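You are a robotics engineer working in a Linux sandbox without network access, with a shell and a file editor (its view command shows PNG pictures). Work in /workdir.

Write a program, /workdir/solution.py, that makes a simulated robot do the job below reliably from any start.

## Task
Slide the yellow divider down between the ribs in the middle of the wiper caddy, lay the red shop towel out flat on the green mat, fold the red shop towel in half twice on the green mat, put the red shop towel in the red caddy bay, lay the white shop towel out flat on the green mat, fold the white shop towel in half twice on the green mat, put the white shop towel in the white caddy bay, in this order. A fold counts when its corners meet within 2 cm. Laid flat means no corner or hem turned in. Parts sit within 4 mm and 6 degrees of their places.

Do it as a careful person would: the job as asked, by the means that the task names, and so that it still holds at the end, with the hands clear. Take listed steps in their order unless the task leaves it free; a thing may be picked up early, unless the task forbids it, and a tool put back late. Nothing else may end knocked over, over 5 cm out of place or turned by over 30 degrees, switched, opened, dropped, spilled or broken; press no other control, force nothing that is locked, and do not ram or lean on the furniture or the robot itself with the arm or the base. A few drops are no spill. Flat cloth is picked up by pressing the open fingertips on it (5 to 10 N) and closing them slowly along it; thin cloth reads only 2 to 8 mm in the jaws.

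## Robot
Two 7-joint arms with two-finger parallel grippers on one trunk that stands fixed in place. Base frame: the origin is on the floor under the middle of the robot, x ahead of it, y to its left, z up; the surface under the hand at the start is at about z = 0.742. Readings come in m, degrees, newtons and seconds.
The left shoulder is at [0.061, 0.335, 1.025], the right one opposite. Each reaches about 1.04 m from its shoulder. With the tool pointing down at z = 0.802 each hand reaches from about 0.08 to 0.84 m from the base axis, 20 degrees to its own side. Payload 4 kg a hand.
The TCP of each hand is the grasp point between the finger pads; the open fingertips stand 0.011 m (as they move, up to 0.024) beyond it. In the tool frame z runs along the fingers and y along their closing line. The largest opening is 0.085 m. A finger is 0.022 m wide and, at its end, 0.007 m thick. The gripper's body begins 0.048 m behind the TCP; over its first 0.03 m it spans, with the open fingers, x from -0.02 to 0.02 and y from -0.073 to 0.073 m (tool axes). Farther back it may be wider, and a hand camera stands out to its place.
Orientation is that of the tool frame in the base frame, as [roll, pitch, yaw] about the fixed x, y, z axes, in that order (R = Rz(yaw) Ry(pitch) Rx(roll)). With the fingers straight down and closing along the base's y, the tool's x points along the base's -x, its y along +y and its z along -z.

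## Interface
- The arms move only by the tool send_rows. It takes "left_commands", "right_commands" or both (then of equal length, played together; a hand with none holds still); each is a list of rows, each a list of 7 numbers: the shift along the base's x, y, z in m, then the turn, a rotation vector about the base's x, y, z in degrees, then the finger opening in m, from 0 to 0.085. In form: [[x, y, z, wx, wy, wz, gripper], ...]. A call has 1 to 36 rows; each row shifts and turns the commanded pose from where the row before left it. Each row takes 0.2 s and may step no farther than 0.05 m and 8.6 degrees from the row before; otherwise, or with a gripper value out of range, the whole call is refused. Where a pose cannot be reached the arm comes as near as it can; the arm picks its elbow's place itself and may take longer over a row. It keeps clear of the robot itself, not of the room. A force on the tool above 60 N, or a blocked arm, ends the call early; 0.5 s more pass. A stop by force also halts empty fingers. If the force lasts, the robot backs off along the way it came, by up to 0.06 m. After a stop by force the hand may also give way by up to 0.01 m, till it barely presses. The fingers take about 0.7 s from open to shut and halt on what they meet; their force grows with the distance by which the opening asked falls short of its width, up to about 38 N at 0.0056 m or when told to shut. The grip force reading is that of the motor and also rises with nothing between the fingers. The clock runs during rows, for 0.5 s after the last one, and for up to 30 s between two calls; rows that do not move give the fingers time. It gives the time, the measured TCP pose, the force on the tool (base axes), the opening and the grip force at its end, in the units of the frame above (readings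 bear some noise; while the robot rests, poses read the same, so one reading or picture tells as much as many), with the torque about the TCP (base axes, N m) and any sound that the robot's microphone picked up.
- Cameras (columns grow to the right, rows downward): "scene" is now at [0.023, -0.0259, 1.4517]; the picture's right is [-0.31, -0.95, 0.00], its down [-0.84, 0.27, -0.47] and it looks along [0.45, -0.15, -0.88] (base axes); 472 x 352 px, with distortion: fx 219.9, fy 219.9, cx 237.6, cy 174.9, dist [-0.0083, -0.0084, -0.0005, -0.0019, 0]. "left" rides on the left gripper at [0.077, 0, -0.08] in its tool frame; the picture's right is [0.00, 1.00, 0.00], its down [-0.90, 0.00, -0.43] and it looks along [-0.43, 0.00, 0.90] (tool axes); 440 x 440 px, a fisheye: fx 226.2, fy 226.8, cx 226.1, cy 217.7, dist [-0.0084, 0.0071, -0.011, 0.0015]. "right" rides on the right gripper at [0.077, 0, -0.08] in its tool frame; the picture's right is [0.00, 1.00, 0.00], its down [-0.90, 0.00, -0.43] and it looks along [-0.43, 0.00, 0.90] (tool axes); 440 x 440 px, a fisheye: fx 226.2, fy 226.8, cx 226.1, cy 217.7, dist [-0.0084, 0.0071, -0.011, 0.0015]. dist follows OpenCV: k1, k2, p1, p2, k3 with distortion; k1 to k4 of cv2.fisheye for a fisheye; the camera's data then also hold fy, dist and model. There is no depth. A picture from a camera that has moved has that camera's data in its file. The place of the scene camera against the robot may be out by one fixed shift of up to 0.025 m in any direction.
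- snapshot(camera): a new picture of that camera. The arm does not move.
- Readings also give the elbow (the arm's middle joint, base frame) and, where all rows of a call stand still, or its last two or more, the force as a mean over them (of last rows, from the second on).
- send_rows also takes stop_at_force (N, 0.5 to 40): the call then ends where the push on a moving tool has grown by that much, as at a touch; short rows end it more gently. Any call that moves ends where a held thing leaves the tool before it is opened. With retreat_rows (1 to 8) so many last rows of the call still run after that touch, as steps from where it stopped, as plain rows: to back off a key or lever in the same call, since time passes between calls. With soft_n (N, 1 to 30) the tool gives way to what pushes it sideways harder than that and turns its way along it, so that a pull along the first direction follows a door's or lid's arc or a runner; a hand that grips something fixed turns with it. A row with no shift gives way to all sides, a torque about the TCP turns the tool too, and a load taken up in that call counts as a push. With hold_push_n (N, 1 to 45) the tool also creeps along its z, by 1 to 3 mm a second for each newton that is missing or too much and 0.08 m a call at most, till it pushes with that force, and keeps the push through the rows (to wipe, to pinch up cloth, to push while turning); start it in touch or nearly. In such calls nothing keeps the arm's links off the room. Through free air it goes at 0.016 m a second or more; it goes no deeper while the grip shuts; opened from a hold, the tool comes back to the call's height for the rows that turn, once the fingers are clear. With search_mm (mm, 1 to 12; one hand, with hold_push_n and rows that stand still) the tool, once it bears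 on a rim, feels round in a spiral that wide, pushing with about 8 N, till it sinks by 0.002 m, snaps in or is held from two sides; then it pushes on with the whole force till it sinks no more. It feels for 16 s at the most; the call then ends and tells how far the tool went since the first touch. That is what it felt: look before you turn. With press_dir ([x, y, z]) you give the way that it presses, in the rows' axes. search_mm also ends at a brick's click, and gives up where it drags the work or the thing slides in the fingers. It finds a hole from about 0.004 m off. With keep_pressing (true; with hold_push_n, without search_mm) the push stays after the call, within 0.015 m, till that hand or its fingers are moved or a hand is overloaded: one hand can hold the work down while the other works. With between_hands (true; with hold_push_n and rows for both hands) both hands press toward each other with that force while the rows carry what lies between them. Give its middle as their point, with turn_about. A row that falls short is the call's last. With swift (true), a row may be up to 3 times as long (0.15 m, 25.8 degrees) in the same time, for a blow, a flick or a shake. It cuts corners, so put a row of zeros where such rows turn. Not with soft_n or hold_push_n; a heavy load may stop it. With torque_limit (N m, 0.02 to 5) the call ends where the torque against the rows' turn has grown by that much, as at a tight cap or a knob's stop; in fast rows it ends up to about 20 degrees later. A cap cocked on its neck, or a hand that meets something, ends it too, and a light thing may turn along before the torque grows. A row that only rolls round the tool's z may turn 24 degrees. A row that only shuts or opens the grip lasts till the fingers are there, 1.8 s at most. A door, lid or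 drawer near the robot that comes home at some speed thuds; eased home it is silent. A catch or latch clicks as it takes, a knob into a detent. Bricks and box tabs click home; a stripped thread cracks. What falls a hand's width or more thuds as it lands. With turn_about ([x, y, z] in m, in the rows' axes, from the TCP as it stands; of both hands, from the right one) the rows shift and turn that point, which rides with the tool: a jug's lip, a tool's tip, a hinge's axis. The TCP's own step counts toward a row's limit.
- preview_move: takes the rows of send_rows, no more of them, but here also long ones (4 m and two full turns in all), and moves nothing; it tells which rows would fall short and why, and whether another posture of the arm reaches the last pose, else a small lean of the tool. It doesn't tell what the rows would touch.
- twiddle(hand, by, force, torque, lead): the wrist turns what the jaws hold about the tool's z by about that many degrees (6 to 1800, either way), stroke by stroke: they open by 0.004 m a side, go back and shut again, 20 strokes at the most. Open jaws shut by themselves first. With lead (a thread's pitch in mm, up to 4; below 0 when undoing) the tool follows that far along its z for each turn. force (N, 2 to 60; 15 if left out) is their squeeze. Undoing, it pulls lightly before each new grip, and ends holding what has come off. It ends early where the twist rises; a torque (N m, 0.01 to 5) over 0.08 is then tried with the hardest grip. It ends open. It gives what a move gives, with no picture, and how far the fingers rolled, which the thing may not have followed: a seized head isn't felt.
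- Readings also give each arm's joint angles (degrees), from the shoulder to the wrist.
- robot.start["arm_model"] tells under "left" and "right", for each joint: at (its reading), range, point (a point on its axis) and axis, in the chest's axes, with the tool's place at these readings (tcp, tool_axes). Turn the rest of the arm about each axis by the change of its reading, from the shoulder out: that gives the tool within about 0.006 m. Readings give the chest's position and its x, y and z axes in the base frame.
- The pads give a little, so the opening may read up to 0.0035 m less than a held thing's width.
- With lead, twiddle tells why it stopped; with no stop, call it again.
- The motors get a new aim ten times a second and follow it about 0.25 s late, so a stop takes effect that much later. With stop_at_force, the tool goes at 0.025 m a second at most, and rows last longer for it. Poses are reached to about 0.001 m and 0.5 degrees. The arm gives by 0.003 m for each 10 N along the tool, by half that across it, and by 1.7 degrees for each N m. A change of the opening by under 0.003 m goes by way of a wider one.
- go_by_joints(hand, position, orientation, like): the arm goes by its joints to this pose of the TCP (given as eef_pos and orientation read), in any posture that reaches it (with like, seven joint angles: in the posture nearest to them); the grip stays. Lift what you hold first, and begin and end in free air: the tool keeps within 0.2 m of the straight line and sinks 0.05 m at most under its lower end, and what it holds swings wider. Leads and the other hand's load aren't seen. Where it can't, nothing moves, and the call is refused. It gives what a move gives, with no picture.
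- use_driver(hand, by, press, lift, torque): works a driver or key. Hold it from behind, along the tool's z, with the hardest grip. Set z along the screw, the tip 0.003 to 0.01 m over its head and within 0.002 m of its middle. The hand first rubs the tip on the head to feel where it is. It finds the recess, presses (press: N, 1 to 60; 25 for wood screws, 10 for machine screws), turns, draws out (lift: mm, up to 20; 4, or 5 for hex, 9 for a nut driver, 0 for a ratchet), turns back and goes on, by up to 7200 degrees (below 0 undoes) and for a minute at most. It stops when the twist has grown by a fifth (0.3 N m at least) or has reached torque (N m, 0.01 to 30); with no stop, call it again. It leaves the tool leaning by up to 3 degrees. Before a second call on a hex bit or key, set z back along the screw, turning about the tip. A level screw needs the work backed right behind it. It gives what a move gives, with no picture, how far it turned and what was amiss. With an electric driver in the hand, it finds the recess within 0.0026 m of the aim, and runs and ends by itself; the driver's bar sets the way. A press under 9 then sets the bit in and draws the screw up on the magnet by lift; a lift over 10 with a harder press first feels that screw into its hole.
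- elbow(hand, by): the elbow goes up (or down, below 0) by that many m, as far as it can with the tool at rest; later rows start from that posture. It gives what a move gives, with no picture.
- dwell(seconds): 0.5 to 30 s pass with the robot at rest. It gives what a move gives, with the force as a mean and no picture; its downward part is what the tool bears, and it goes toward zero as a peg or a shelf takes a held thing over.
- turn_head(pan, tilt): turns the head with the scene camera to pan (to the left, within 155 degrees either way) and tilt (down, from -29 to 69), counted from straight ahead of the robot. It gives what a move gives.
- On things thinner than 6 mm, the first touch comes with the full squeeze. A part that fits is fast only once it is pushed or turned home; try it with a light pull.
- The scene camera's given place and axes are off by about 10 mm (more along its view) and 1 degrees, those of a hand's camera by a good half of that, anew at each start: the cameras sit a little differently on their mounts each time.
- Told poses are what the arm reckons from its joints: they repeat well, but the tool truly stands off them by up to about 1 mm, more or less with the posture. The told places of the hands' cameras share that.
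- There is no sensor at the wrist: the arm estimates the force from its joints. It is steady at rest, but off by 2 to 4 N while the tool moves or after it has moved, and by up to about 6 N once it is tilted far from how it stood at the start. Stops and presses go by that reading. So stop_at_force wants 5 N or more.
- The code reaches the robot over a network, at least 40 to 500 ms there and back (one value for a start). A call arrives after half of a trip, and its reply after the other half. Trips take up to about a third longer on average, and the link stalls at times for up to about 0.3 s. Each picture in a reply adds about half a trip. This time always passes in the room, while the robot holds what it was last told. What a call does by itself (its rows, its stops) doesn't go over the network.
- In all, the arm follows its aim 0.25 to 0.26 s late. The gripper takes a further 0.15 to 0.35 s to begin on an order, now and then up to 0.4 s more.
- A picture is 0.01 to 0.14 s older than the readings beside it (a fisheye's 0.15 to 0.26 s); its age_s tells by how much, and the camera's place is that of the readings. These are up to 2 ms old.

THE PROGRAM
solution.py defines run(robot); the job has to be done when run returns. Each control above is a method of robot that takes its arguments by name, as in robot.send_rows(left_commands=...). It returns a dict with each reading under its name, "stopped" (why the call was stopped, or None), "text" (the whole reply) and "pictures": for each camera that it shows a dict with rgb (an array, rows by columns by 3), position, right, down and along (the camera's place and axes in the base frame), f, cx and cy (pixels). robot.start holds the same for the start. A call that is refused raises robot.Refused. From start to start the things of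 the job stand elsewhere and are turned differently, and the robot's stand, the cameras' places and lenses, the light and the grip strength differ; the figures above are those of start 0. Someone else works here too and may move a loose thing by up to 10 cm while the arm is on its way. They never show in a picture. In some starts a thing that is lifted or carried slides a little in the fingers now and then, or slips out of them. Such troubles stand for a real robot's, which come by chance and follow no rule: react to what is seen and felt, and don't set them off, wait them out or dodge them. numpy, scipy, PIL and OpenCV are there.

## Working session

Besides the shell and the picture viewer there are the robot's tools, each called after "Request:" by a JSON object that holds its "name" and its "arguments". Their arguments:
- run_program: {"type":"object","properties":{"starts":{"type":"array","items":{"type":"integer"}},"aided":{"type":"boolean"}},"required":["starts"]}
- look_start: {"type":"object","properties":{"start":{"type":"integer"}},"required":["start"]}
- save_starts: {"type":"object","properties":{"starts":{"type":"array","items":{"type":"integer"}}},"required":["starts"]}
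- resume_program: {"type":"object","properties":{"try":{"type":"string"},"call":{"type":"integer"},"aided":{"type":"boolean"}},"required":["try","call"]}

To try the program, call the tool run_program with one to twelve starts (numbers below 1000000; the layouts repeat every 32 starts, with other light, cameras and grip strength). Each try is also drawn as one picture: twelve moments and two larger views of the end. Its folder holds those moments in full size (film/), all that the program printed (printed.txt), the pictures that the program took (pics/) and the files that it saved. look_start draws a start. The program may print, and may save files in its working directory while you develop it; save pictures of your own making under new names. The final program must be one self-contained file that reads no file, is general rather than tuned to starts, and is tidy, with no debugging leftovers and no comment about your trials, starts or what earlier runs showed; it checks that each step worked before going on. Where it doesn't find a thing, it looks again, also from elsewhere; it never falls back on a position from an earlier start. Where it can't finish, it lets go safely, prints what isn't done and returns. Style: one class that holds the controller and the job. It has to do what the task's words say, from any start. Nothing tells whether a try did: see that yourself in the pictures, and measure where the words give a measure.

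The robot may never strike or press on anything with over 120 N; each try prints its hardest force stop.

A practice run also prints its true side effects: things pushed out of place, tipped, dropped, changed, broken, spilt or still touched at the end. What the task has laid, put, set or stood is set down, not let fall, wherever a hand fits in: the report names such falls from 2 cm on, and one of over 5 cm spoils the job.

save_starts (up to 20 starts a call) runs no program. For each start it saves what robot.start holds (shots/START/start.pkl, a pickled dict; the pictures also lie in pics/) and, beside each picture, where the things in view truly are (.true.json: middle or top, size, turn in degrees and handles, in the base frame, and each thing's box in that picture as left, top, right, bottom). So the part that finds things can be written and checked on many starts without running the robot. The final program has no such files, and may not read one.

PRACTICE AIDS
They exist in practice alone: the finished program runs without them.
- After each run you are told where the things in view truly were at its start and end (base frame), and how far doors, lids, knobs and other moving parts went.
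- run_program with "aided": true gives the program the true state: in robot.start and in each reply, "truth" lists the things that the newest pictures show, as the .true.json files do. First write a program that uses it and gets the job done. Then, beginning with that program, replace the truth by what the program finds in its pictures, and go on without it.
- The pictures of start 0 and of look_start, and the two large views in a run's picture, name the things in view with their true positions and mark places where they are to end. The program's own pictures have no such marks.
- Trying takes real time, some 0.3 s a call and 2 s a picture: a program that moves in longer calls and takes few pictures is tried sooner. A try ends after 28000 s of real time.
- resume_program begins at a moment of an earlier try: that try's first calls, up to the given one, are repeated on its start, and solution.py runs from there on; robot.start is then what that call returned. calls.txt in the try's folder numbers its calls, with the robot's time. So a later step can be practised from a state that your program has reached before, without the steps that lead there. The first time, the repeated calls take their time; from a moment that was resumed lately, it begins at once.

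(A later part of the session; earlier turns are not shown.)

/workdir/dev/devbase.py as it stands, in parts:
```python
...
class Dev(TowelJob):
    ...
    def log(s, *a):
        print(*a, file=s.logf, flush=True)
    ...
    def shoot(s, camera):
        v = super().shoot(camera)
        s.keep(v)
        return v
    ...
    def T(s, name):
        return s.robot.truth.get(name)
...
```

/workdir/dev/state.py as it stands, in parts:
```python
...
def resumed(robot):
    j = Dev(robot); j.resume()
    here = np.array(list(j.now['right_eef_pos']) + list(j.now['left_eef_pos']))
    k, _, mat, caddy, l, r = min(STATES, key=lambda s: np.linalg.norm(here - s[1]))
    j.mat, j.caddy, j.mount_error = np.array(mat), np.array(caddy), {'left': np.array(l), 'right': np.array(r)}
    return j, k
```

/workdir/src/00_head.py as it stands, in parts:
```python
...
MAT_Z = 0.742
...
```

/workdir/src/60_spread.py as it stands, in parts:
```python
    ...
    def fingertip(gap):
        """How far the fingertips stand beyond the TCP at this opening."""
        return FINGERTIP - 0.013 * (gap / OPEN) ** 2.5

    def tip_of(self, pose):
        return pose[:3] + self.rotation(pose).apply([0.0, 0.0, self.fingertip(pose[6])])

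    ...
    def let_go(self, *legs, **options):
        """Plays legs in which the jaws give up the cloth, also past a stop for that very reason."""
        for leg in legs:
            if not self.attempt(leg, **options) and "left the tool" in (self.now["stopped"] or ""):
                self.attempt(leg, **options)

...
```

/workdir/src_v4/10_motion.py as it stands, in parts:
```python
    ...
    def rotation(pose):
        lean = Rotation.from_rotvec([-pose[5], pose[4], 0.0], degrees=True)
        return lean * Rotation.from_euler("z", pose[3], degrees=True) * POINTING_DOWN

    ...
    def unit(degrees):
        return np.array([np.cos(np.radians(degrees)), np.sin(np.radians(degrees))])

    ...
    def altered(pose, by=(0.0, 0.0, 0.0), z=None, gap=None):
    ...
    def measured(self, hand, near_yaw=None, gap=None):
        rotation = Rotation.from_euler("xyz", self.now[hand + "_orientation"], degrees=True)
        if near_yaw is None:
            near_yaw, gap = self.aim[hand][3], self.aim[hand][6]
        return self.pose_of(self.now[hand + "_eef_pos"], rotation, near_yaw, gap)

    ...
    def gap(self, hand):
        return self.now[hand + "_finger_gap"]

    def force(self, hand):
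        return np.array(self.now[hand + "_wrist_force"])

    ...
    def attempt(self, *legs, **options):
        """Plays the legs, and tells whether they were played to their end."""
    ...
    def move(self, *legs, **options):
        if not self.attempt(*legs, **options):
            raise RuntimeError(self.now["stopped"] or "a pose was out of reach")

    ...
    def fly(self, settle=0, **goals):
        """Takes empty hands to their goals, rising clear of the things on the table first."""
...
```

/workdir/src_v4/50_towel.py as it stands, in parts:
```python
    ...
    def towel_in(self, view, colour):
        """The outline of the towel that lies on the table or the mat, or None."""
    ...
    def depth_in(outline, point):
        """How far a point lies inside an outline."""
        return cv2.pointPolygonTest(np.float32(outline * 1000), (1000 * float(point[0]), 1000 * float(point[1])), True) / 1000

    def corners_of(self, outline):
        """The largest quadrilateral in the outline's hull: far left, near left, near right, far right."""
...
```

```bash
cd /workdir; cat src/40_divider.py src/41_divider.py; cat dev/devbase.py dev/phase.py dev/b1.py dev/p1.py dev/state.py dev/which.py; cat mk.sh last.sh v.sh
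```

```text
    # ------------------------------------------------------------------ seeing caddy and divider

    def caddy_in(self, view):
        """The caddy's middle and the bearing of its red bay, from the bays' labels, or None."""
        cell = 0.004
        rgb, seen, places = self.top_view(view, self.mat, 0.72, CADDY_FLOOR_Z, cell)
        pale = self.mask_of(rgb, "white") & seen
        bare = (self.mask_of(rgb, "table") | self.mask_of(rgb, "green")) & seen
        for patch in self.patches(self.mask_of(rgb, "red") & seen, 0.3 * LABEL_SIZE.prod() / cell ** 2):
            rim = (cv2.dilate(patch.astype(np.uint8), np.ones((7, 7))) > 0) & ~patch & seen
            middle, _, turn = self.box_of(places[patch])
            scores = {}
            for way in turn + 90.0 * np.arange(4):
                other = np.r_[middle - 1.8 * BAY_OFFSET * self.unit(way), way]
                area = self.outside_box(places, other, (0.16, 0.08)) < 0
                scores[way] = np.mean((pale & (rgb[..., 1] > 140))[area]) - 5 * np.mean(bare[area])
            way = max(scores, key=scores.get)
            if pale[rim].mean() > 0.5 and scores[way] > 0.15:
                along = places[patch] @ self.unit(way)
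                back = middle @ self.unit(way) - along.min() + BAY_OFFSET - LABEL_SIZE[0] / 2
                return np.r_[middle - back * self.unit(way), way]
        return None

    def fit_caddy(self, view, caddy):
        """Refines the caddy's pose on the edges of its labels, seen from above."""
        def off_label(points, guess):
            return np.min([self.outside_box(points, guess[:3] + np.r_[bay * self.unit(guess[2]), 0.0],
                                            LABEL_SIZE + guess[3]) for bay in (-BAY_OFFSET, BAY_OFFSET)], axis=0)

        guess = np.r_[caddy, 0.0]
        pixels, _ = self.border(view, self.coloured(view, "red"), every=2)
        for span in (0.03, 0.004, 0.002):
            points = self.on_level(view, pixels, CADDY_FLOOR_Z)
            points = points[np.abs(off_label(points, guess)) < span]
            if len(points) < 40:
                raise RuntimeError("the caddy's labels were not seen well")
            guess = least_squares(lambda x: 1000 * np.r_[off_label(points, x), 3.0 * x[3]], guess,
                                  loss="soft_l1", f_scale=0.3, x_scale="jac").x
            pixels = self.label_edges(view, guess[:3])
        return guess[:3]

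    def label_edges(self, view, caddy):
        spots, ways = [], []
        for bay, side in itertools.product((-BAY_OFFSET, BAY_OFFSET), range(4)):
            outward, along = self.unit(caddy[2] + 90 * side), self.unit(caddy[2] + 90 * side + 90)
            if side % 2 or outward @ self.unit(caddy[2]) * bay < 0:
                middle = caddy[:2] + bay * self.unit(caddy[2]) + outward * LABEL_SIZE[side % 2] / 2
                for offset in np.linspace(-0.075, 0.075, 15 if side % 2 else 50):
                    spots.append([*(middle + offset * along), CADDY_FLOOR_Z])
                    ways.append([*(0.001 * outward), 0.0])
        pixels = self.project(view, spots)
        pixels, beyond = self.sharpen(view, pixels, self.project(view, np.add(spots, ways)) - pixels)
        return pixels[~self.mask_of(beyond, "yellow")]

    @staticmethod
    def off_divider(plate, position, directions):
        """The angles by which sight lines pass outside the divider. A plate is its middle and its
        rotation, whose axes run along its length, its thickness and its height."""
        sights = plate[0] + plate[1].apply(DIVIDER_CORNERS) - position
        normals = np.cross(sights[:, None], sights[None])[~np.eye(8, dtype=bool)]
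        normals /= np.linalg.norm(normals, axis=1, keepdims=True) + 1e-15
        return (directions @ normals[(normals @ sights.T < 1e-9).all(axis=1)].T).max(axis=-1)

    def fit_divider(self, view, plate, slack):
        """Fits the plate to the yellow outline; `slack` tells how freely it shifts and turns along
        its axes. Gives the plate and the share by which it covers the yellow of the picture."""
        def moved(x):
            return plate[0] + plate[1].apply(x[:3] * slack[:3]), \
                plate[1] * Rotation.from_rotvec(x[3:6] * slack[3:], degrees=True)

        rows, columns = np.indices(view["free"].shape)
        position, grid = self.rays(view, np.dstack([columns, rows]))
        region = self.off_divider(plate, position, grid) < 0.2
        yellow = self.coloured(view, "yellow") & region
        pixels, beyond = self.border(view, yellow)
        _, directions = self.rays(view, pixels[beyond.max(axis=1) > 75])
        if len(directions) < 40:
            return plate, 0.0
        x = least_squares(lambda x: np.r_[view["f"] * self.off_divider(moved(x), position, directions) - x[6], x],
                          np.zeros(7), loss="soft_l1", f_scale=0.4).x
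        lit = (view["image"] * (130.0 / view["table"])).max(axis=-1) > 75
        model = (view["f"] * self.off_divider(moved(x), position, grid) < 1.0) & view["free"] & (lit | yellow)
        return moved(x), (model & yellow).sum() / (model | yellow).sum()

    def divider_in(self, view):
        """The divider's plate, standing or lying, or None."""
        cell = 0.003
        rgb, seen, places = self.top_view(view, self.mat, 0.66, SEATED_Z, cell)
        best = (None, 0.7)
        for patch in self.patches(self.mask_of(rgb, "yellow") & seen, 20)[:2]:
            middle, size, turn = self.box_of(places[patch])
            turn += 90.0 * (size[1] > size[0])
            for lying, end in itertools.product((False, True), (0.0, -0.5, 0.5)):
                at = np.r_[middle + end * (DIVIDER_SIZE[0] - size.max()) * self.unit(turn), SEATED_Z]
                if lying:
                    at = np.r_[self.on_level(view, self.project(view, at), MAT_Z + 0.003), MAT_Z + 0.003]
                plate = at, Rotation.from_euler("xz", [90.0 * lying, turn], degrees=True)
                best = max(best, self.fit_divider(view, plate, LYING if lying else STANDING), key=lambda fit: fit[1])
        return best[0]

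    # ------------------------------------------------------------------ fitting the divider

    def locate_caddy(self):
        rough = self.search(self.caddy_in, "caddy", self.survey[::-1]) if self.caddy is None else self.caddy
        self.caddy = self.fit_caddy(*self.look_down_on(rough, 0.24, self.caddy_in, "caddy"))

    def locate_divider(self):
        rough = self.search(self.divider_in, "divider", self.survey[::-1])
        return self.look_down_on(rough[0], 0.25, self.divider_in, "divider")[1]

    def holding(self, middle, yaw, tilt, offset, gap=0.0):
        """The pose that holds a standing divider, leaning along it and off its middle by so much."""
        height = middle[2] + DIVIDER_SIZE[2] / 2 - 0.009 + 0.00022 * tilt
        return np.r_[middle[:2] + offset * self.unit(yaw), height, yaw, tilt * self.unit(yaw), gap]

    def choose_hold(self, plate):
        """The hand, yaw, tilt and offset that reach both the divider and its slot. Where it is out
        of reach head on, the jaws come at it a little askew and its loose rest turns along."""
        slot = np.r_[self.caddy[:2], SEATED_Z]
        choices = []
        for hand, way, tilt, offset, askew in itertools.product(
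                HANDS, (90, 230), (0, 15, 30, 40, 47, 54), (0.0, 0.02, 0.035, 0.05), range(-24, 25, 3)):
            yaw = self.nearest_turn(self.bearing(plate[1].as_matrix()[:, 0]), way * SIDE[hand], 180) + askew
            final = self.nearest_turn(self.caddy[2] + 90, yaw, 180)
            beyond = max(self.overreach(hand, self.holding(plate[0], yaw, tilt, offset)),
                         self.overreach(hand, self.holding(slot, final, tilt, offset)))
            cost = 4000 * max(beyond - 0.006, 0.0) + 300 * beyond + abs(askew) + 0.1 * tilt + 100 * offset
            cost += 2 * (hand == "left") + 3 * (abs(yaw) > 180) + 100 * (abs(final) > 285)
            choices.append((cost, hand, yaw, tilt, offset))
        return min(choices)[1:]

    def grip(self, hand, pose):
        """Shuts the jaws on the divider with their full force."""
        for _ in range(3):
            self.attempt({hand: self.altered(pose, gap=0.0), "rows": 3})
            if 0.003 < self.gap(hand) < 0.0075 and self.now[hand + "_grasp_force"] > 15:
                return
            self.attempt({hand: self.altered(pose, gap=0.016), "rows": 2})
        raise RuntimeError("the jaws did not close on the divider")

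    def pick_divider(self, plate):
        """Takes the standing divider and lifts it; gives the hand and the tilt and offset of its hold."""
        for _ in range(4):
            hand, yaw, tilt, offset = self.choose_hold(plate)
            pose = self.holding(plate[0], yaw, tilt, offset, gap=0.045)
            over = self.altered(pose, by=np.r_[-0.012 * self.unit(self.bearing(pose[:2])), 0.045])
            self.fly(settle=2, **{hand: over, OTHER[hand]: self.parking(OTHER[hand])})
            seen, share = self.fit_divider(self.shoot(hand), plate, STANDING)
            if share > 0.7 and np.linalg.norm(seen[0] - plate[0]) < 0.008:
                break
            plate = self.locate_divider()
        else:
            raise RuntimeError("the divider was not where it had been seen")
        pose = self.holding(seen[0], yaw, tilt, offset, gap=0.045)
        self.move({hand: self.altered(pose, by=[0.0, 0.0, 0.03]), "step": 0.015})
        self.move({hand: pose, "step": 0.005}, stop_at_force=15)
        self.move({hand: self.altered(pose, gap=0.014), "rows": 2, "ramp": True})
        self.grip(hand, pose)
        self.move({hand: self.altered(self.aim[hand], by=[0.0, 0.0, 0.056]), "step": 0.012})
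        return hand, tilt, offset

    def held_plate(self, hand, view, tilt, offset):
        """The divider as the camera of the holding hand sees it, and how far along it has slid."""
        pose = self.measured(hand)
        middle = pose[:3] - self.holding(np.zeros(3), pose[3], tilt, offset)[:3]
        turn = Rotation.from_euler("z", pose[3], degrees=True)
        fits = [self.fit_divider(view, (middle + turn.apply([slid, 0.0, 0.0]), turn), HELD)
                for slid in (0.0, 0.012, 0.03)]
        plate, share = max(fits, key=lambda fit: fit[1])
        if share < 0.5 or self.gap(hand) < 0.003:
            raise RuntimeError("the divider is not in the hand")
        return plate, (plate[0] - middle) @ turn.apply([1.0, 0.0, 0.0])

    def level_divider(self, hand, tilt, offset):
        """Stands the divider on the mat between the loosened jaws and takes a new, square hold."""
        middle = np.r_[self.on_mat(0.0, 0.05 * SIDE[hand]), MAT_Z + DIVIDER_SIZE[2] / 2]
        pose = self.holding(middle, self.aim[hand][3], tilt, offset)
        high = max(self.aim[hand][2], pose[2] + 0.075)
        self.move({hand: self.altered(self.aim[hand], z=high), "step": 0.02},
                  {hand: self.altered(pose, z=high), "step": 0.03})
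        self.attempt({hand: self.altered(pose, by=[0.0, 0.0, -0.012]), "step": 0.005}, stop_at_force=10)
        self.attempt({hand: self.altered(self.aim[hand], gap=0.012), "rows": 4})
        self.attempt({hand: self.altered(pose, gap=0.012), "step": 0.005})
        self.grip(hand, pose)
        self.move({hand: self.altered(self.aim[hand], by=[0.0, 0.0, 0.054]), "step": 0.02})

    def line_up(self, hand, tilt, offset, slid, nudge):
        """Hovers with the divider over its slot, corrected by sight. False if it slid in the jaws."""
        yaw = self.nearest_turn(self.caddy[2] + 90, self.aim[hand][3], 180)
        middle = np.r_[self.caddy[:2] - slid * self.unit(yaw), SEATED_Z + 0.048]
        pose = self.holding(middle, yaw, tilt, offset)
        self.move({hand: self.altered(pose, by=[0.0, 0.0, 0.008]), "step": 0.03})
        for _ in range(4):
            self.move({hand: pose, "step": 0.01}, {"rows": 2})
            view = self.shoot(hand)
            plate, now_slid = self.held_plate(hand, view, tilt, offset)
            if abs(now_slid - slid) > 0.0015:
                return False
            rough = self.caddy_in(view)
            if rough is not None and self.label_share(view, self.caddy) < 0.9:
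                self.caddy = rough
            self.caddy = self.fit_caddy(view, self.caddy)
            shift = self.caddy[:2] + nudge * self.unit(self.caddy[2]) - plate[0][:2]
            turn = self.nearest_turn(self.caddy[2] + 90 - self.bearing(plate[1].as_matrix()[:, 0]), 0.0, 180)
            middle[:2] += shift
            yaw += turn
            pose = self.holding(middle, yaw, tilt, offset)
            if np.linalg.norm(shift) < 0.0025 and abs(turn) < 1.0:
                self.move({hand: pose})
                return True
        raise RuntimeError("the divider could not be lined up with its slot")

    def label_share(self, view, caddy):
        """The share of the red label's place that looks red."""
        rgb, seen, places = self.top_view(view, caddy, 0.25, CADDY_FLOOR_Z, 0.004)
        label = np.r_[caddy[:2] + BAY_OFFSET * self.unit(caddy[2]), caddy[2]]
        area = (self.outside_box(places, label, LABEL_SIZE) < 0) & seen
        red = np.any(self.patches(self.mask_of(rgb, "red") & seen) or [~area], axis=0)
        return red[area].sum() / max(area.sum(), 1)

    def slide_in(self, hand, tilt, offset, slid):
        """Lowers the divider between the ribs; backs out again if it catches on them."""
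        hover = self.aim[hand].copy()
        if self.attempt({hand: self.altered(hover, by=[0.0, 0.0, -0.02]), "step": 0.002}, stop_at_force=8):
            if abs(self.held_plate(hand, self.shoot(hand), tilt, offset)[1] - slid) < 0.0015:
                self.attempt({hand: self.altered(hover, by=[0.0, 0.0, -0.052]), "step": 0.004}, stop_at_force=12)
                if self.aim[hand][2] < hover[2] - 0.045:
                    return True
        self.move({hand: self.altered(self.aim[hand], z=hover[2] + 0.008), "step": 0.008})
        return False

    def divider_is_seated(self):
        view = self.look("right", self.looking_at("right", self.caddy[:2] - [0.07, 0.0], 0.28))
        self.caddy = self.fit_caddy(view, self.caddy)
        home = np.r_[self.caddy[:2], SEATED_Z], Rotation.from_euler("z", self.caddy[2] + 90, degrees=True)
        plate, share = self.fit_divider(view, home, SEATED)
        shift = np.abs(home[1].inv().apply(plate[0] - home[0]))
        turn = np.degrees((home[1].inv() * plate[1]).magnitude())
        return share > 0.7 and shift.max() < 0.005 and turn < 3.0

    def insert_divider(self):
        self.locate_caddy()
        hand, tilt, offset = self.pick_divider(self.locate_divider())
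        slid = self.held_plate(hand, self.shoot(hand), tilt, offset)[1]
        square = abs(slid) < 0.003
        for nudge in (0.0, 0.0, 0.0007, -0.0007, 0.0014, -0.0014, 0.0):
            if not square:
                self.level_divider(hand, tilt, offset)
                slid = self.held_plate(hand, self.shoot(hand), tilt, offset)[1]
            square = self.line_up(hand, tilt, offset, slid, nudge)
            if square and self.slide_in(hand, tilt, offset, slid):
                break
        else:
            raise RuntimeError("the divider did not go between the ribs")
        self.attempt({hand: self.altered(self.aim[hand], gap=0.04), "rows": 3})
        if not self.divider_is_seated():
            raise RuntimeError("the divider does not sit in its place")


import time, traceback, pickle
np.set_printoptions(precision=4, suppress=True, linewidth=220)


class Spy:
    """Counts and logs the robot's calls."""
    def __init__(s, robot, log):
        s._r = robot; s._log = log; s.n = 0; s.start = robot.start; s.Refused = robot.Refused; s.truth = {}; s.t = 0
        s.see(robot.start)
    def see(s, r):
        for t in r.get('truth', []) or []:
            s.truth[t['name']] = t
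    def __getattr__(s, name):
        f = getattr(s._r, name)
        def call(**kw):
            r = f(**kw); s.n += 1; s.see(r); s.t = r.get('t', s.t)
            if name != 'snapshot' and 't' in r:
                import inspect
                who = [x.function for x in inspect.stack(0)[1:7] if x.function not in ('attempt', 'move', 'call')][:2]
                out = f"[{s.n}] t={r['t']} {'<'.join(who)}"
                for h in HANDS:
                    if h + '_commands' in kw or kw.get('hand') == h:
                        out += f" | {h[0]}{len(kw.get(h + '_commands', []))} {r[h+'_eef_pos']} F={r[h+'_wrist_force']} gap={r[h+'_finger_gap']*1000:.1f} g={r[h+'_grasp_force']} j7={r[h+'_joint angles'][6]:.0f}"
                extra = [l for l in r['text'].split('\n') if not l.startswith(('t:', 'left_', 'right_', 'chest', 'head', 'left joints allow', 'right joints allow', 'stops so far'))]
                s._log(out, *(['!!'] + extra if extra else []))
            return r
        return call


class Dev(TowelJob):
    def __init__(s, robot):
        s.logf = open('log.txt', 'w')
        spy = Spy(robot, s.log)
        if 'left_eef_pos' not in robot.start:
            spy.start = spy.dwell(seconds=0.5)
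        super().__init__(spy)
        s.shots = 0
    def log(s, *a):
        print(*a, file=s.logf, flush=True)
    def resume(s):
        for h in HANDS:
            g = 0.0 if s.now[h + '_grasp_force'] > 6 else min(OPEN, s.gap(h))
            s.aim[h] = s.measured(h, SIDE[h] * (145 - s.now[h + '_joint angles'][6]), g)
    def shoot(s, camera):
        v = super().shoot(camera)
        s.keep(v)
        return v
    def keep(s, v):
        import inspect
        who = inspect.stack(0)[2].function
        if who in ('_phase', 'state'): who += '_' + inspect.stack(0)[2].frame.f_locals['tag'].replace(' ', '')
        if who == 'look' and inspect.stack(0)[4].function == 'close_look': who += '_' + inspect.stack(0)[4].frame.f_locals['tag']
        if who == 'look' and inspect.stack(0)[3].function == 'stow': who += '_stowed'
        d = {k: x for k, x in v.items() if k not in ('image', 'free')}
        d.update(truth=dict(s.robot.truth), mount=dict(s.mount_error), mat=s.mat, caddy=s.caddy, gaps={h: s.gap(h) for h in HANDS}, aim={h: s.aim[h].copy() for h in HANDS}, now={k: x for k, x in s.now.items() if k not in ('pictures', 'truth', 'text')}, who=who)
        pickle.dump(d, open(f'v{s.robot.n:04d}_{v["camera"]}_{who}.pkl', 'wb'))
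        s.log(f'[{s.robot.n}] shoot', v['camera'], who)
    def locate_towel(s, colour, place=None):
        o = super().locate_towel(colour, place); s.tw(colour, 'seen'); return o
    def T(s, name):
        return s.robot.truth.get(name)
    def tw(s, name, tag=''):
        t = s.T(name + ' shop towel')
        if t:
            s.log('   TRUTH', tag, name, t['own_corners'], 'open', t['lies_open'], 'top', t['top_z'])
            return np.array(t['own_corners'])


def trace(*names):
    for name in names:
        def make(name):
            base = getattr(TowelJob, name)
            def wrapped(s, *a, **k):
                r = base(s, *a, **k)
                def short(x):
                    if isinstance(x, Rotation): return str(np.round(x.as_euler('xyz', degrees=True), 2))
                    if isinstance(x, (tuple, list)): return '(' + ', '.join(short(y) for y in x) + ')'
                    if isinstance(x, dict): return '{..}'
                    if isinstance(x, np.ndarray) and x.size > 24: return f'<{x.shape}>'
                    if isinstance(x, float): return f'{x:.4f}'
                    return str(x).replace('\n', '')
                s.log(f'   >> {name}{short(a)} = {short(r)}')
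                return r
            return wrapped
        setattr(Dev, name, make(name))

def corners_log(j, colour, tag):
    t = j.T(colour + ' shop towel'); c = np.array(t['own_corners']) * 1000
    d = sorted(np.linalg.norm(a - b) for a, b in itertools.combinations(c, 2))
    j.log('   PHASE', tag, colour, 'd', np.round(d), 'rel', ' '.join(str((p - np.r_[c[:, :2].mean(axis=0), 742]).round().astype(int)) for p in c), 'top', t['top_z'], 'open', t['lies_open'])
    return d
def geo(j, colour, tag):
    t = j.T(colour + ' shop towel'); a = 1000 * np.array(t['own_corners'])
    j.log('   GEO', tag, 'sides', np.linalg.norm(a - np.roll(a, -1, 0), axis=1).round(), 'diag', np.round([np.linalg.norm(a[0] - a[2]), np.linalg.norm(a[1] - a[3])]), 'mid', a.mean(axis=0).round(), 'z', (a[:, 2] - 742).round(), 'top', t['top_z'], 'open', t['lies_open'])
PHASES = 'right'
def _phase(j, tag):
    if PHASES == 'scene': j.robot.snapshot(camera='scene')
    elif PHASES: j.shoot(PHASES)
    if PHASES: corners_log(j, j.colour, tag)
Dev.phase = _phase


import random
G = globals()
def vary(j, **choices):
    picked = {k: random.choice(v) for k, v in choices.items()}
    G.update(picked); j.log('   VAR', picked)
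def wrap(name, **choices):
    base = getattr(TowelJob, name)
    def f(s, *a, **k):
        if choices: vary(s, **choices)
        s.log('   DO', name, *[x for x in a if isinstance(x, int)])
        if s.robot.t > LIMIT and name in ('hang_and_lay', 'drag', 'shake_out'): raise TimeoutError
        return base(s, *a, **k)
    setattr(Dev, name, f)
def spread_of(j):
    a = np.array(j.T(j.colour + ' shop towel')['own_corners'])
    return sorted(1000 * np.linalg.norm(p - q) for p, q in itertools.combinations(a, 2))
def _phase(j, tag, shoot=True):
    if shoot: j.shoot('right')
    t = j.T(j.colour + ' shop towel'); a = np.array(t['own_corners'])
    still, way = j.frame
    if tag == 'F1':
        u = (a[:, :2] - still) @ j.unit(way); left = u > u.mean()
        j.order = sorted(range(4), key=lambda i: (not left[i], a[i, 2] * (1 if left[i] else -1)))
    a = a[j.order]
    if tag in ('lined', 'in', 'stowed'): still, way = a[0, :2], 90.0
    u, v = 1000 * (a[:, :2] - still) @ j.unit(way), 1000 * (a[:, :2] - still) @ j.unit(way - 90)
    d = spread_of(j)
    j.log('   PHASE', tag, 'max %.0f' % (d[1] if tag == 'F1' else d[-1]), 'head', u.round(), 'out', v.round(), 'z', (1000 * a[:, 2] - 742).round(), 'top', t['top_z'], 'open', t['lies_open'], 'gap %.1f' % (1000 * j.gap('right')))
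Dev.phase = _phase
Dev.unevenness = lambda s, o: s.log('   unevenness =', TowelJob.unevenness(s, o)) or TowelJob.unevenness(s, o) / EASY
def run(robot):
    j = Dev(robot)
    k = which(robot)
    colours = ['red', 'white'][::1 if k % 2 == 0 or DIVIDER else -1]
    try:
        j.find_mat()
        for h in HANDS: j.unwind(h)
        for h in HANDS: j.calibrate(h)
        if DIVIDER:
            try: j.insert_divider()
            except RuntimeError as e: j.log('   TROUBLE', e); j.give_up_cloth()
        else: j.locate_caddy()
        for colour in colours:
            j.colour = colour
            place, way = None, 1
            while True:
                o = j.spread(colour, place, way); geo(j, colour, 'flat')
                place, way = j.towel_place(), 1
                try:
                    o = j.fold_once(colour, o)
                    c = j.corners_of(o); j.frame = c[0], j.bearing(c[0] - c[3]); j.phase('F1', False)
                    if spread_of(j)[1] > 25: continue
                    o = j.fold_again(colour, o)
                    if spread_of(j)[-1] > 35: continue
                    j.stow(colour, o)
                    break
                except RuntimeError as e:
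                    j.log('   TROUBLE', e); j.give_up_cloth()
        j.log('DONE')
    except Exception:
        j.log(traceback.format_exc())
    j.fly(**{h: j.parking(h) for h in HANDS})
LIMIT, EASY, DIVIDER = 560, 1.15, False
for n in ('hang_and_lay', 'drag', 'shake_out', 'pull_apart', 'fold_once', 'stow'): wrap(n)
wrap('fold_again', END_BEYOND=[0.006, -0.007], END_LEAN=[2.0, 5.0], END_TILT=[20.0, 35.0], END_APEX=[0.08, 0.11])


STATES = []
STATES.append((2, [0.5673, -0.0988, 1.0392, 0.4507, 0.5497, 1.0135], [0.58312, -0.04028, 0.15707], [0.62111, -0.37607, 0.18594], [0.00574, 0.00064, 0.00237, 0.00024, 0.00272, -0.0008], [0.00211, 0.00282, 0.00653, 0.00998, -0.00151, 0.00939]))
def resumed(robot):
    j = Dev(robot); j.resume()
    here = np.array(list(j.now['right_eef_pos']) + list(j.now['left_eef_pos']))
    k, _, mat, caddy, l, r = min(STATES, key=lambda s: np.linalg.norm(here - s[1]))
    j.mat, j.caddy, j.mount_error = np.array(mat), np.array(caddy), {'left': np.array(l), 'right': np.array(r)}
    return j, k
STARTS = {0: [0.4483, 0.1056, 1.0644], 1: [0.4152, 0.1977, 1.0816], 2: [0.4117, 0.2041, 1.0783], 3: [0.4648, 0.2818, 1.075], 4: [0.4865, 0.2421, 1.0557], 5: [0.5036, 0.203, 0.9941], 6: [0.4649, 0.2811, 1.0601], 7: [0.4351, 0.15, 1.0672], 8: [0.5326, 0.1048, 1.007], 9: [0.505, 0.2755, 1.0309], 10: [0.507, 0.1956, 1.0284], 11: [0.4424, 0.1254, 1.0382], 12: [0.4249, 0.1749, 1.0634], 13: [0.4826, 0.2495, 1.0455], 14: [0.5162, 0.3409, 0.9929], 15: [0.5327, 0.1052, 1.0098], 16: [0.4899, 0.2349, 1.0527], 17: [0.422, 0.1827, 1.0804], 18: [0.5272, 0.1305, 0.9813], 19: [0.4273, 0.169, 1.0799], 20: [0.4764, 0.2627, 1.0024], 21: [0.5089, 0.1896, 0.9987], 22: [0.4901, 0.2345, 1.0525], 23: [0.3744, 0.0352, 1.012], 24: [0.5093, 0.1885, 1.0417], 25: [0.5026, 0.2041, 1.0075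], 26: [0.4301, 0.1629, 1.0677], 27: [0.4487, 0.1005, 1.0349], 28: [0.5146, 0.1744, 1.0076], 29: [0.4425, 0.1242, 1.0508], 30: [0.4855, 0.2443, 1.05], 31: [0.469, 0.2756, 1.0458]}
def which(robot):
    p = np.array(robot.start['left_eef_pos'])
    return min(STARTS, key=lambda k: np.linalg.norm(p - STARTS[k]))
#!/bin/bash
# mk.sh experiment-files...
cd /workdir; cat src/[0-8]*.py dev/devbase.py dev/which.py "$@" > solution.py; python3 -m py_compile solution.py; date
#!/bin/bash
cd /workdir; date; d=$(ls runs | tail -n 1); echo $d; cut -c1-330 runs/$d/log.txt | grep 'STATE\|PHASE\|!!\|Error\|line '; python3 hv.py $d ${1:-state,look} ${2:-6}; cp pics/m.png pics/$d.png
#!/bin/bash
cd /workdir; echo "ARGS = dict($1)" > dev/args.py; ./mk.sh dev/state.py dev/phase.py dev/${2:-e22}.py dev/args.py
```

View /workdir/start0/pics/000_scene.png

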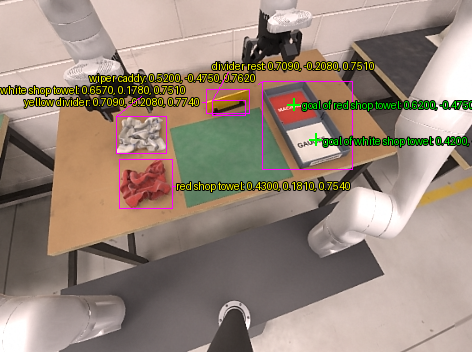

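```bash
cd /workdir; cat dev/scoop.py dev/e30.py dev/e28.py hv.py; cat dev/args.py; nproc; tail -n 30 runs/048_start2/log.txt | cut -c1-220
```

```text
def scoop(j, hand, edge, way, yaw, gap=0.045, beyond=0.005, push=10.0, t=0.0028, step=0.005, most=14.0, advance=0.0, tip=0.007):
    heading = j.unit(way)
    inner = edge + (gap - beyond) * heading
    def pose(g, height=0.0):
        lean = min(np.degrees(np.arcsin(min(t / (g + tip), 1.0))), most)
        p = np.r_[inner + advance * (1 - g / gap) * heading, MAT_Z + 0.003 + height, yaw, -lean * heading, g]
        p[:3] -= j.rotation(p).apply([0.0, 0.0, j.fingertip(g)]) + g / 2 * np.r_[np.cos(np.radians(lean)) * heading, np.sin(np.radians(lean))]
        p[2] += t
        return p
    j.fly(**{hand: pose(gap, 0.02)})
    j.move({hand: pose(gap), 'step': 0.007})
    gaps = np.arange(gap - step, 0.0029, -step)
    j.attempt({hand: pose(gap), 'rows': 5}, *({hand: pose(g)} for g in gaps), {hand: j.altered(pose(gaps[-1]), gap=0.0), 'rows': 3}, hold_push_n=push, press_dir=[0, 0, -1])
    a = f"{1000 * j.gap(hand):.1f}/{j.now[hand + '_grasp_force']:.0f}N"
    eased = j.altered(j.aim[hand], z=j.measured(hand)[2] + 0.001, gap=0.0)
    j.let_go({hand: eased, 'rows': 2})
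    for _ in range(2):
        if j.now[hand + '_grasp_force'] < 13:
            j.attempt({hand: j.altered(eased, gap=j.gap(hand) + 0.0032)}, {hand: eased, 'rows': 3})
    j.aim[hand][6] = 0.0
    return a, pose

def trial(j, hand, edge, way, yaw, **kw):
    a, pose = scoop(j, hand, edge, way, yaw, **kw)
    b = f"{1000 * j.gap(hand):.1f}/{j.now[hand + '_grasp_force']:.0f}N"
    low = j.aim[hand].copy()
    j.attempt({hand: j.altered(low, by=np.r_[0.008 * j.unit(way), 0.03]), 'step': 0.012}, {'rows': 1})
    c = f"{1000 * j.gap(hand):.1f}/{j.now[hand + '_grasp_force']:.0f}N"
    tag = 'up'; state(j, hand, tag)
    j.log('  STATE', way, kw, a, b, c)
    j.attempt({hand: j.altered(low, by=[0, 0, 0.004]), 'step': 0.012})
    g = kw.get('gap', 0.045)
    j.let_go({hand: pose(g + 0.01, 0.006), 'rows': 4, 'ramp': True}, {hand: pose(g + 0.01, 0.04), 'step': 0.02})
def state(j, hand, tag): j.shoot(hand)

def run(robot):
    j, k = resumed(robot)
    j.colour = colour = 'red'
    try:
        o = j.towel_in(j.shoot('right'), colour)
        fl, nl, nr, fr = j.corners_of(o)
        def on(p, way): return p - j.depth_in(o, p) * j.unit(way)
        spots = [(on((fr + nr) / 2, 90), 90, -180), (on((fl + nl) / 2, -90), -90, -180), (on(0.5 * fr + 0.5 * fl, 180), 180, -90), (on(0.8 * fr + 0.2 * fl, 180), 180, -90), (on(0.2 * fr + 0.8 * fl, 180), 180, -90)]
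        for (edge, way, yaw), kw in zip(spots, ARGS['sets']):
            trial(j, 'right', edge, way, yaw, **kw)
        j.look('right', j.looking_at('right', j.on_mat(-0.04, 0.0), 0.3))
    except Exception:
        j.log(traceback.format_exc())

def classic(j, colour, o, gap=0.045, beyond=0.006, push=12.0, aside=0.05, tilt=35.0, short=0.04, apex=0.085, lean0=3.0, open_to=0.04, drift=1.0, end_h=0.012, hand='right', turn=-90, twist=0.0, over=0.0):
    still, _, near, corner = j.corners_of(o)
    way = j.bearing(still - corner); heading = j.unit(way); out = j.unit(way - 90)
    j.log('STATE way', way, j.sides_of(j.corners_of(o)))
    def state(tag):
        j.shoot(hand)
        a = np.array(j.T(colour + ' shop towel')['own_corners'])
        u, v = 1000 * (a[:, :2] - still) @ heading, 1000 * (a[:, :2] - still) @ out
        l = j.tip_of(j.measured(hand))
        d = max(np.linalg.norm(p - q) for p, q in itertools.combinations(a, 2))
        j.log('  STATE', tag, 'head', u.round(), 'out', v.round(), 'z', (1000 * a[:, 2] - 742).round(), 'max %.0f' % (1000 * d), 'tip', np.round([1000 * (l[:2] - still) @ heading, 1000 * (l[:2] - still) @ out, 1000 * l[2] - 742]), 'gap %.1f' % (1000 * j.gap(hand)))
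    edge = corner + aside * j.unit(j.bearing(near - corner))
    edge = edge - j.depth_in(o, edge) * heading
    at = edge + (gap / 2 - beyond) * heading
    grasp = j.touching(hand, at, [way - 180 + turn + twist], gap, tilt=-lean0 * heading)
    end = still + ((edge - corner) @ out + over) * out - short * heading
    j.pinch(colour, o, {hand: grasp}, push, (gap / 2 - 0.003) * heading * drift)
    start = j.tip_of(j.aim[hand])[:2]
    state('pinched')
    def poses(s, height, lean, opening=0.0, more=0.0):
        return {hand: j.reach(hand, [*(start + s * (end - start) + more * heading), TOUCH_Z + height], way - 180 + turn + twist * (1 - 2 * s), opening, lean * heading)}
    j.carry({**poses(0.04, 0.025, 0), 'step': 0.01}, {**poses(0.2, 0.7 * apex, 0), 'step': 0.015}, {**poses(0.45, apex, tilt / 7), 'step': 0.015})
    state('top')
    j.carry({**poses(0.62, 0.9 * apex, 0.5 * tilt), 'step': 0.015}, {**poses(0.85, 0.55 * apex, 0.85 * tilt), 'step': 0.015}, {**poses(1.0, end_h, tilt), 'step': 0.01})
    state('laid')
    j.let_go({**poses(1.0, end_h + 0.008, tilt, open_to), 'rows': 4, 'ramp': True})
    state('opened')
    j.let_go({**poses(1.0, end_h + 0.012, tilt, open_to, 0.03), 'step': 0.008}, {**poses(1.0, end_h + 0.05, tilt - 10, open_to, 0.045), 'step': 0.01})
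    state('out')

def run(robot):
    j, k = resumed(robot)
    j.colour = colour = 'red'
    j.log('STATE', ARGS)
    try:
        o = j.towel_in(j.shoot('right'), colour)
        classic(j, colour, o, **ARGS)
        j.look('right', j.looking_at('right', j.on_mat(-0.04, 0.07), 0.22)); corners_log(j, colour, 'F2')
    except Exception:
        j.log(traceback.format_exc())
# hv.py run_dir pattern cols [crop] : contact sheet of the saved hand views
import sys; sys.path.insert(0,'/workdir/dev')
from off import *
d,pat,cols=sys.argv[1],sys.argv[2],int(sys.argv[3])
ims=[];lab=[]
for f in sorted(glob.glob(f'/workdir/runs/{d}/v*.pkl')):
    if not any(p in f for p in pat.split(',')): continue
    v=pickle.load(open(f,'rb')); im=np.asarray(v['rgb'])
    if 'look' in f: im=cv2.resize(im[0:300,70:370],(380,380),interpolation=cv2.INTER_CUBIC)
    else: im=im[60:440,30:410]
    ims.append(im); lab.append(f.split('/v')[-1][:4])
sheet(ims,cols,labels=lab)
ARGS = dict(sets=[{}]*5)
2
[23] t=335.2 scoop<trial | r16 [0.6046, -0.0352, 0.7668] F=[3.7, -1.0, 9.7] gap=2.0 g=41.4 j7=66
[24] t=336.1 let_go<scoop | r2 [0.6025, -0.0354, 0.7668] F=[5.7, 0.7, 5.6] gap=2.0 g=41.6 j7=65
[25] t=337.5 trial<run | r4 [0.5886, -0.0356, 0.7897] F=[-2.1, 0.2, -2.6] gap=2.0 g=41.9 j7=65
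[26] shoot right state_up
  STATE 180 {} 2.0/41N 2.0/42N 2.0/42N
[27] t=338.6 trial<run | r2 [0.5975, -0.036, 0.7711] F=[-1.6, 0.2, -3.0] gap=2.0 g=42.0 j7=65
[28] t=339.9 let_go<trial | r4 [0.6176, -0.0356, 0.7728] F=[-0.2, 0.0, -3.8] gap=55.3 g=0.0 j7=64
[29] t=340.9 let_go<trial | r2 [0.6175, -0.0356, 0.8061] F=[-0.3, -2.1, -4.0] gap=55.3 g=0.1 j7=63
[30] t=343.1 fly<scoop | r8 [0.6046, -0.1229, 0.7872] F=[0.3, -1.5, -1.4] gap=45.2 g=0.1 j7=71
[31] t=344.2 scoop<trial | r3 [0.6047, -0.1226, 0.7674] F=[-0.4, -0.9, -2.2] gap=45.2 g=0.2 j7=71
[32] t=348.4 scoop<trial | r16 [0.5952, -0.1222, 0.7667] F=[3.8, -0.8, 11.0] gap=2.0 g=41.9 j7=72
[33] t=349.4 let_go<scoop | r2 [0.5925, -0.1225, 0.7668] F=[1.6, -0.8, 6.5] gap=2.0 g=41.7 j7=72
[34] t=350.7 trial<run | r4 [0.5806, -0.1223, 0.7911] F=[-1.0, 1.0, -3.8] gap=2.0 g=41.6 j7=71
[35] shoot right state_up
  STATE 180 {} 2.0/42N 2.0/42N 2.0/42N
[36] t=352.0 trial<run | r3 [0.5888, -0.1225, 0.7682] F=[-4.1, -0.8, 4.5] gap=2.0 g=41.4 j7=72
[37] t=353.4 let_go<trial | r4 [0.6093, -0.1227, 0.7653] F=[-0.8, -0.5, -3.0] gap=55.6 g=0.0 j7=70
[38] t=354.6 let_go<trial | r3 [0.6089, -0.123, 0.8062] F=[-0.4, 0.5, -3.8] gap=55.6 g=0.1 j7=70
[39] t=357.3 fly<scoop | r10 [0.6044, 0.0519, 0.7876] F=[0.0, 0.0, -4.3] gap=44.5 g=0.1 j7=56
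[40] t=358.5 scoop<trial | r3 [0.6047, 0.0521, 0.7669] F=[0.3, -1.3, -3.3] gap=44.8 g=0.0 j7=56
[41] t=362.3 scoop<trial | r16 [0.5948, 0.054, 0.7678] F=[3.6, 0.8, 11.2] gap=7.2 g=23.1 j7=58
[42] t=363.9 let_go<scoop | r2 [0.5903, 0.0554, 0.772] F=[-3.3, 1.4, 11.7] gap=2.0 g=41.8 j7=58
[43] t=365.3 trial<run | r4 [0.5805, 0.0519, 0.79] F=[-0.8, -1.4, -2.8] gap=2.0 g=41.5 j7=57
[44] shoot right state_up
  STATE 180 {} 7.2/23N 2.0/42N 2.0/42N
[45] t=366.3 trial<run | r2 [0.5895, 0.0516, 0.7732] F=[-0.8, 0.8, 1.0] gap=2.0 g=42.0 j7=57
[46] t=367.7 let_go<trial | r4 [0.6094, 0.0515, 0.7718] F=[-1.7, -0.5, -3.6] gap=54.7 g=0.0 j7=56
[47] t=368.7 let_go<trial | r2 [0.61, 0.0522, 0.807] F=[-0.4, -0.2, -2.3] gap=54.7 g=0.0 j7=56
[48] t=371.0 fly<look | l9 [0.4499, 0.5506, 1.0117] F=[0.9, 1.8, -2.0] gap=84.8 g=0.1 j7=123 | r9 [0.5438, -0.1087, 0.9618] F=[-0.6, -0.6, -1.4] gap=85.1 g=0.0 j7=64
[49] shoot right look
```

```bash
cd /workdir; cat > dev/e31.py <<'EOF'
def state(j, hand, tag):
    j.shoot(hand)
    a = np.array(j.T(j.colour + ' shop towel')['own_corners'])
    e, way = j.frame
    u = 1000 * (a[:, :2] - e) @ j.unit(way); k = np.argsort(u)[:2]
    j.log('  STATE', tag, 'head', u[k].round(), 'z', (1000 * a[k, 2] - 742).round(1), 'gap %.1f' % (1000 * j.gap(hand)), 'F', j.force(hand), 'tipz %.1f' % (1000 * (j.tip_of(j.measured(hand, j.aim[hand][3], j.gap(hand)))[2] - MAT_Z)))

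def jaws(j, inner, way, yaw, g, lean, height=0.0):
    """inner finger's pad face at `inner`; lean > 0 lowers the outer finger"""
    heading = j.unit(way)
    p = np.r_[inner, MAT_Z + 0.003 + height, yaw, -lean * heading, g]
    p[:3] -= j.rotation(p).apply([0.0, 0.0, j.fingertip(g)]) + g / 2 * np.r_[np.cos(np.radians(lean)) * heading, 0.0]
    return p

def finish(j, hand, way):
    eased = j.altered(j.aim[hand], z=j.measured(hand)[2] + 0.001, gap=0.0)
    j.let_go({hand: eased, 'rows': 2})
    for _ in range(2):
        if j.now[hand + '_grasp_force'] < 13:
            j.attempt({hand: j.altered(eased, gap=j.gap(hand) + 0.0032)}, {hand: eased, 'rows': 3})
    j.aim[hand][6] = 0.0
    low = j.aim[hand].copy()
    j.attempt({hand: j.altered(low, by=np.r_[0.008 * j.unit(way), 0.03]), 'step': 0.012}, {'rows': 1})
    state(j, hand, 'up')
    j.attempt({hand: j.altered(low, by=[0, 0, 0.004]), 'step': 0.012})
    j.let_go({hand: j.altered(low, by=[0, 0, 0.004], gap=0.06), 'rows': 4, 'ramp': True}, {hand: j.altered(low, by=[0, 0, 0.04], gap=0.06), 'step': 0.02})

def wide(j, hand, edge, way, yaw, gap=0.075, beyond=0.006, lean=1.3, push=10.0):
    j.frame = edge, way
    inner = edge + (gap - beyond) * j.unit(way)
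    j.fly(**{hand: jaws(j, inner, way, yaw, gap, lean, 0.02)})
    j.move({hand: jaws(j, inner, way, yaw, gap, lean), 'step': 0.007})
    g0, rows = gap, 5
    for g in np.r_[np.arange(gap - 0.015, 0.004, -0.015), 0.0]:
        j.attempt({hand: jaws(j, inner, way, yaw, g0, lean, j.aim[hand][2] - jaws(j, inner, way, yaw, g0, lean)[2]), 'rows': rows},
                  {hand: jaws(j, inner, way, yaw, g, lean, j.aim[hand][2] - jaws(j, inner, way, yaw, g0, lean)[2]), 'rows': 3, 'ramp': True}, hold_push_n=push, press_dir=[0, 0, -1])
        g0, rows = g, 1
        state(j, hand, 'g%d' % (1000 * g))
    finish(j, hand, way)

def wipe(j, hand, edge, way, yaw, gap=0.045, inside=0.006, back=0.014, lean=1.0, push=10.0):
    j.frame = edge, way
    inner = edge + (gap + inside) * j.unit(way)
    first = inner - back * j.unit(way)
    j.fly(**{hand: jaws(j, first, way, yaw, gap, -5, 0.02)})
    j.move({hand: jaws(j, first, way, yaw, gap, -5, 0.002), 'step': 0.007})
    j.attempt({hand: jaws(j, first, way, yaw, gap, -5, 0.002), 'rows': 4}, {hand: jaws(j, inner, way, yaw, gap, -5, 0.002), 'rows': 4}, hold_push_n=7, press_dir=[0, 0, -1])
    state(j, hand, 'wiped')
    g0, rows = gap, 4
    for g in np.r_[np.arange(gap - 0.015, 0.004, -0.015), 0.0]:
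        h = j.aim[hand][2] - jaws(j, inner, way, yaw, g0, lean)[2]
        j.attempt({hand: jaws(j, inner, way, yaw, g0, lean, h), 'rows': rows},
                  {hand: jaws(j, inner, way, yaw, g, lean, h), 'rows': 3, 'ramp': True}, hold_push_n=push, press_dir=[0, 0, -1])
        g0, rows = g, 1
        state(j, hand, 'g%d' % (1000 * g))
    finish(j, hand, way)

def run(robot):
    j, k = resumed(robot)
    j.colour = colour = 'red'
    try:
        o = j.towel_in(j.shoot('right'), colour)
        fl, nl, nr, fr = j.corners_of(o)
        def on(p, way): return p - j.depth_in(o, p) * j.unit(way)
        wide(j, 'right', on((fr + nr) / 2, 90), 90, -180)
        wipe(j, 'right', on((fl + nl) / 2, -90), -90, -180)
    except Exception:
        j.log(traceback.format_exc())
EOF
./mk.sh dev/state.py dev/phase.py dev/e31.py
```

```text
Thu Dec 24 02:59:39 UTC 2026
```

Request:
{"name": "resume_program", "arguments": {"try": "042_start2", "call": 113, "aided": true}}

```text
start 2: the program ran to its end; ended at 333 s after 36 calls; force stops 0; side effects: none; picture: runs/049_start2/film.png
truly, at the start (base frame, m): yellow divider middle [0.848, -0.038, 0.774], turned -89.0 degrees; red shop towel middle [0.525, 0.362, 0.754], its own corners [[0.45, 0.425, 0.747], [0.475, 0.34, 0.766], [0.622, 0.301, 0.741], [0.58, 0.447, 0.741]], 27% lying open; green mat top [0.583, -0.04, 0.742], turned -90.0 degrees; red caddy bay top [0.72, -0.375, 0.744], turned -90.0 degrees; white shop towel middle [0.758, 0.326, 0.751], its own corners [[0.697, 0.214, 0.742], [0.844, 0.247, 0.741], [0.828, 0.402, 0.74], [0.708, 0.394, 0.759]], 33% lying open; white caddy bay top [0.52, -0.375, 0.744], turned -90.0 degrees; wiper caddy middle [0.62, -0.375, 0.762], turned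 -90.0 degrees
truly, at the end (base frame, m): red shop towel middle [0.548, -0.034, 0.749], its own corners [[0.601, 0.102, 0.743], [0.597, -0.153, 0.743], [0.604, -0.157, 0.743], [0.611, 0.096, 0.743]], 41% lying open; green mat top [0.583, -0.04, 0.742], turned -90.0 degrees; white shop towel middle [0.758, 0.326, 0.751], its own corners [[0.701, 0.207, 0.741], [0.844, 0.247, 0.741], [0.828, 0.402, 0.74], [0.707, 0.394, 0.76]], 34% lying open; wiper caddy middle [0.62, -0.375, 0.762], turned -90.0 degrees
```

```bash
cd /workdir; ./last.sh state 6
```

```text
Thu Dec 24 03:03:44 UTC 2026
049_start2
  STATE g60 head [2. 3.] z [1. 1.] gap 60.8 F [0.1 2.  8.9] tipz 0.9
  STATE g45 head [2. 4.] z [1. 2.] gap 43.2 F [-0.6 -4.5 14.6] tipz 1.4
  STATE g30 head [17. 18.] z [5. 7.] gap 28.4 F [ 0.5 -1.1 10.9] tipz 1.0
  STATE g15 head [29. 29.] z [ 7. 10.] gap 14.8 F [-0.7 -4.8 10.8] tipz 1.6
  STATE g0 head [50. 51.] z [ 4. 10.] gap 3.2 F [ 0.3 -5.   9.5] tipz 1.3
  STATE up head [47. 50.] z [33. 37.] gap 3.2 F [ 0.4 -2.3 -3.9] tipz 27.9
  STATE wiped head [2. 3.] z [1. 1.] gap 46.4 F [0.4 1.4 1.6] tipz -0.8
  STATE g30 head [3. 4.] z [1. 1.] gap 30.1 F [-2.7  2.4 11.8] tipz 0.8
  STATE g15 head [5. 7.] z [3. 1.] gap 14.4 F [-0.2  0.8  9.3] tipz 0.9
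  STATE g0 head [11. 13.] z [3. 1.] gap 3.6 F [-2.1  4.2 12.1] tipz 1.5
  STATE up head [26. 32.] z [23. 21.] gap 2.3 F [-0.3  0.  -2.4] tipz 25.2
```

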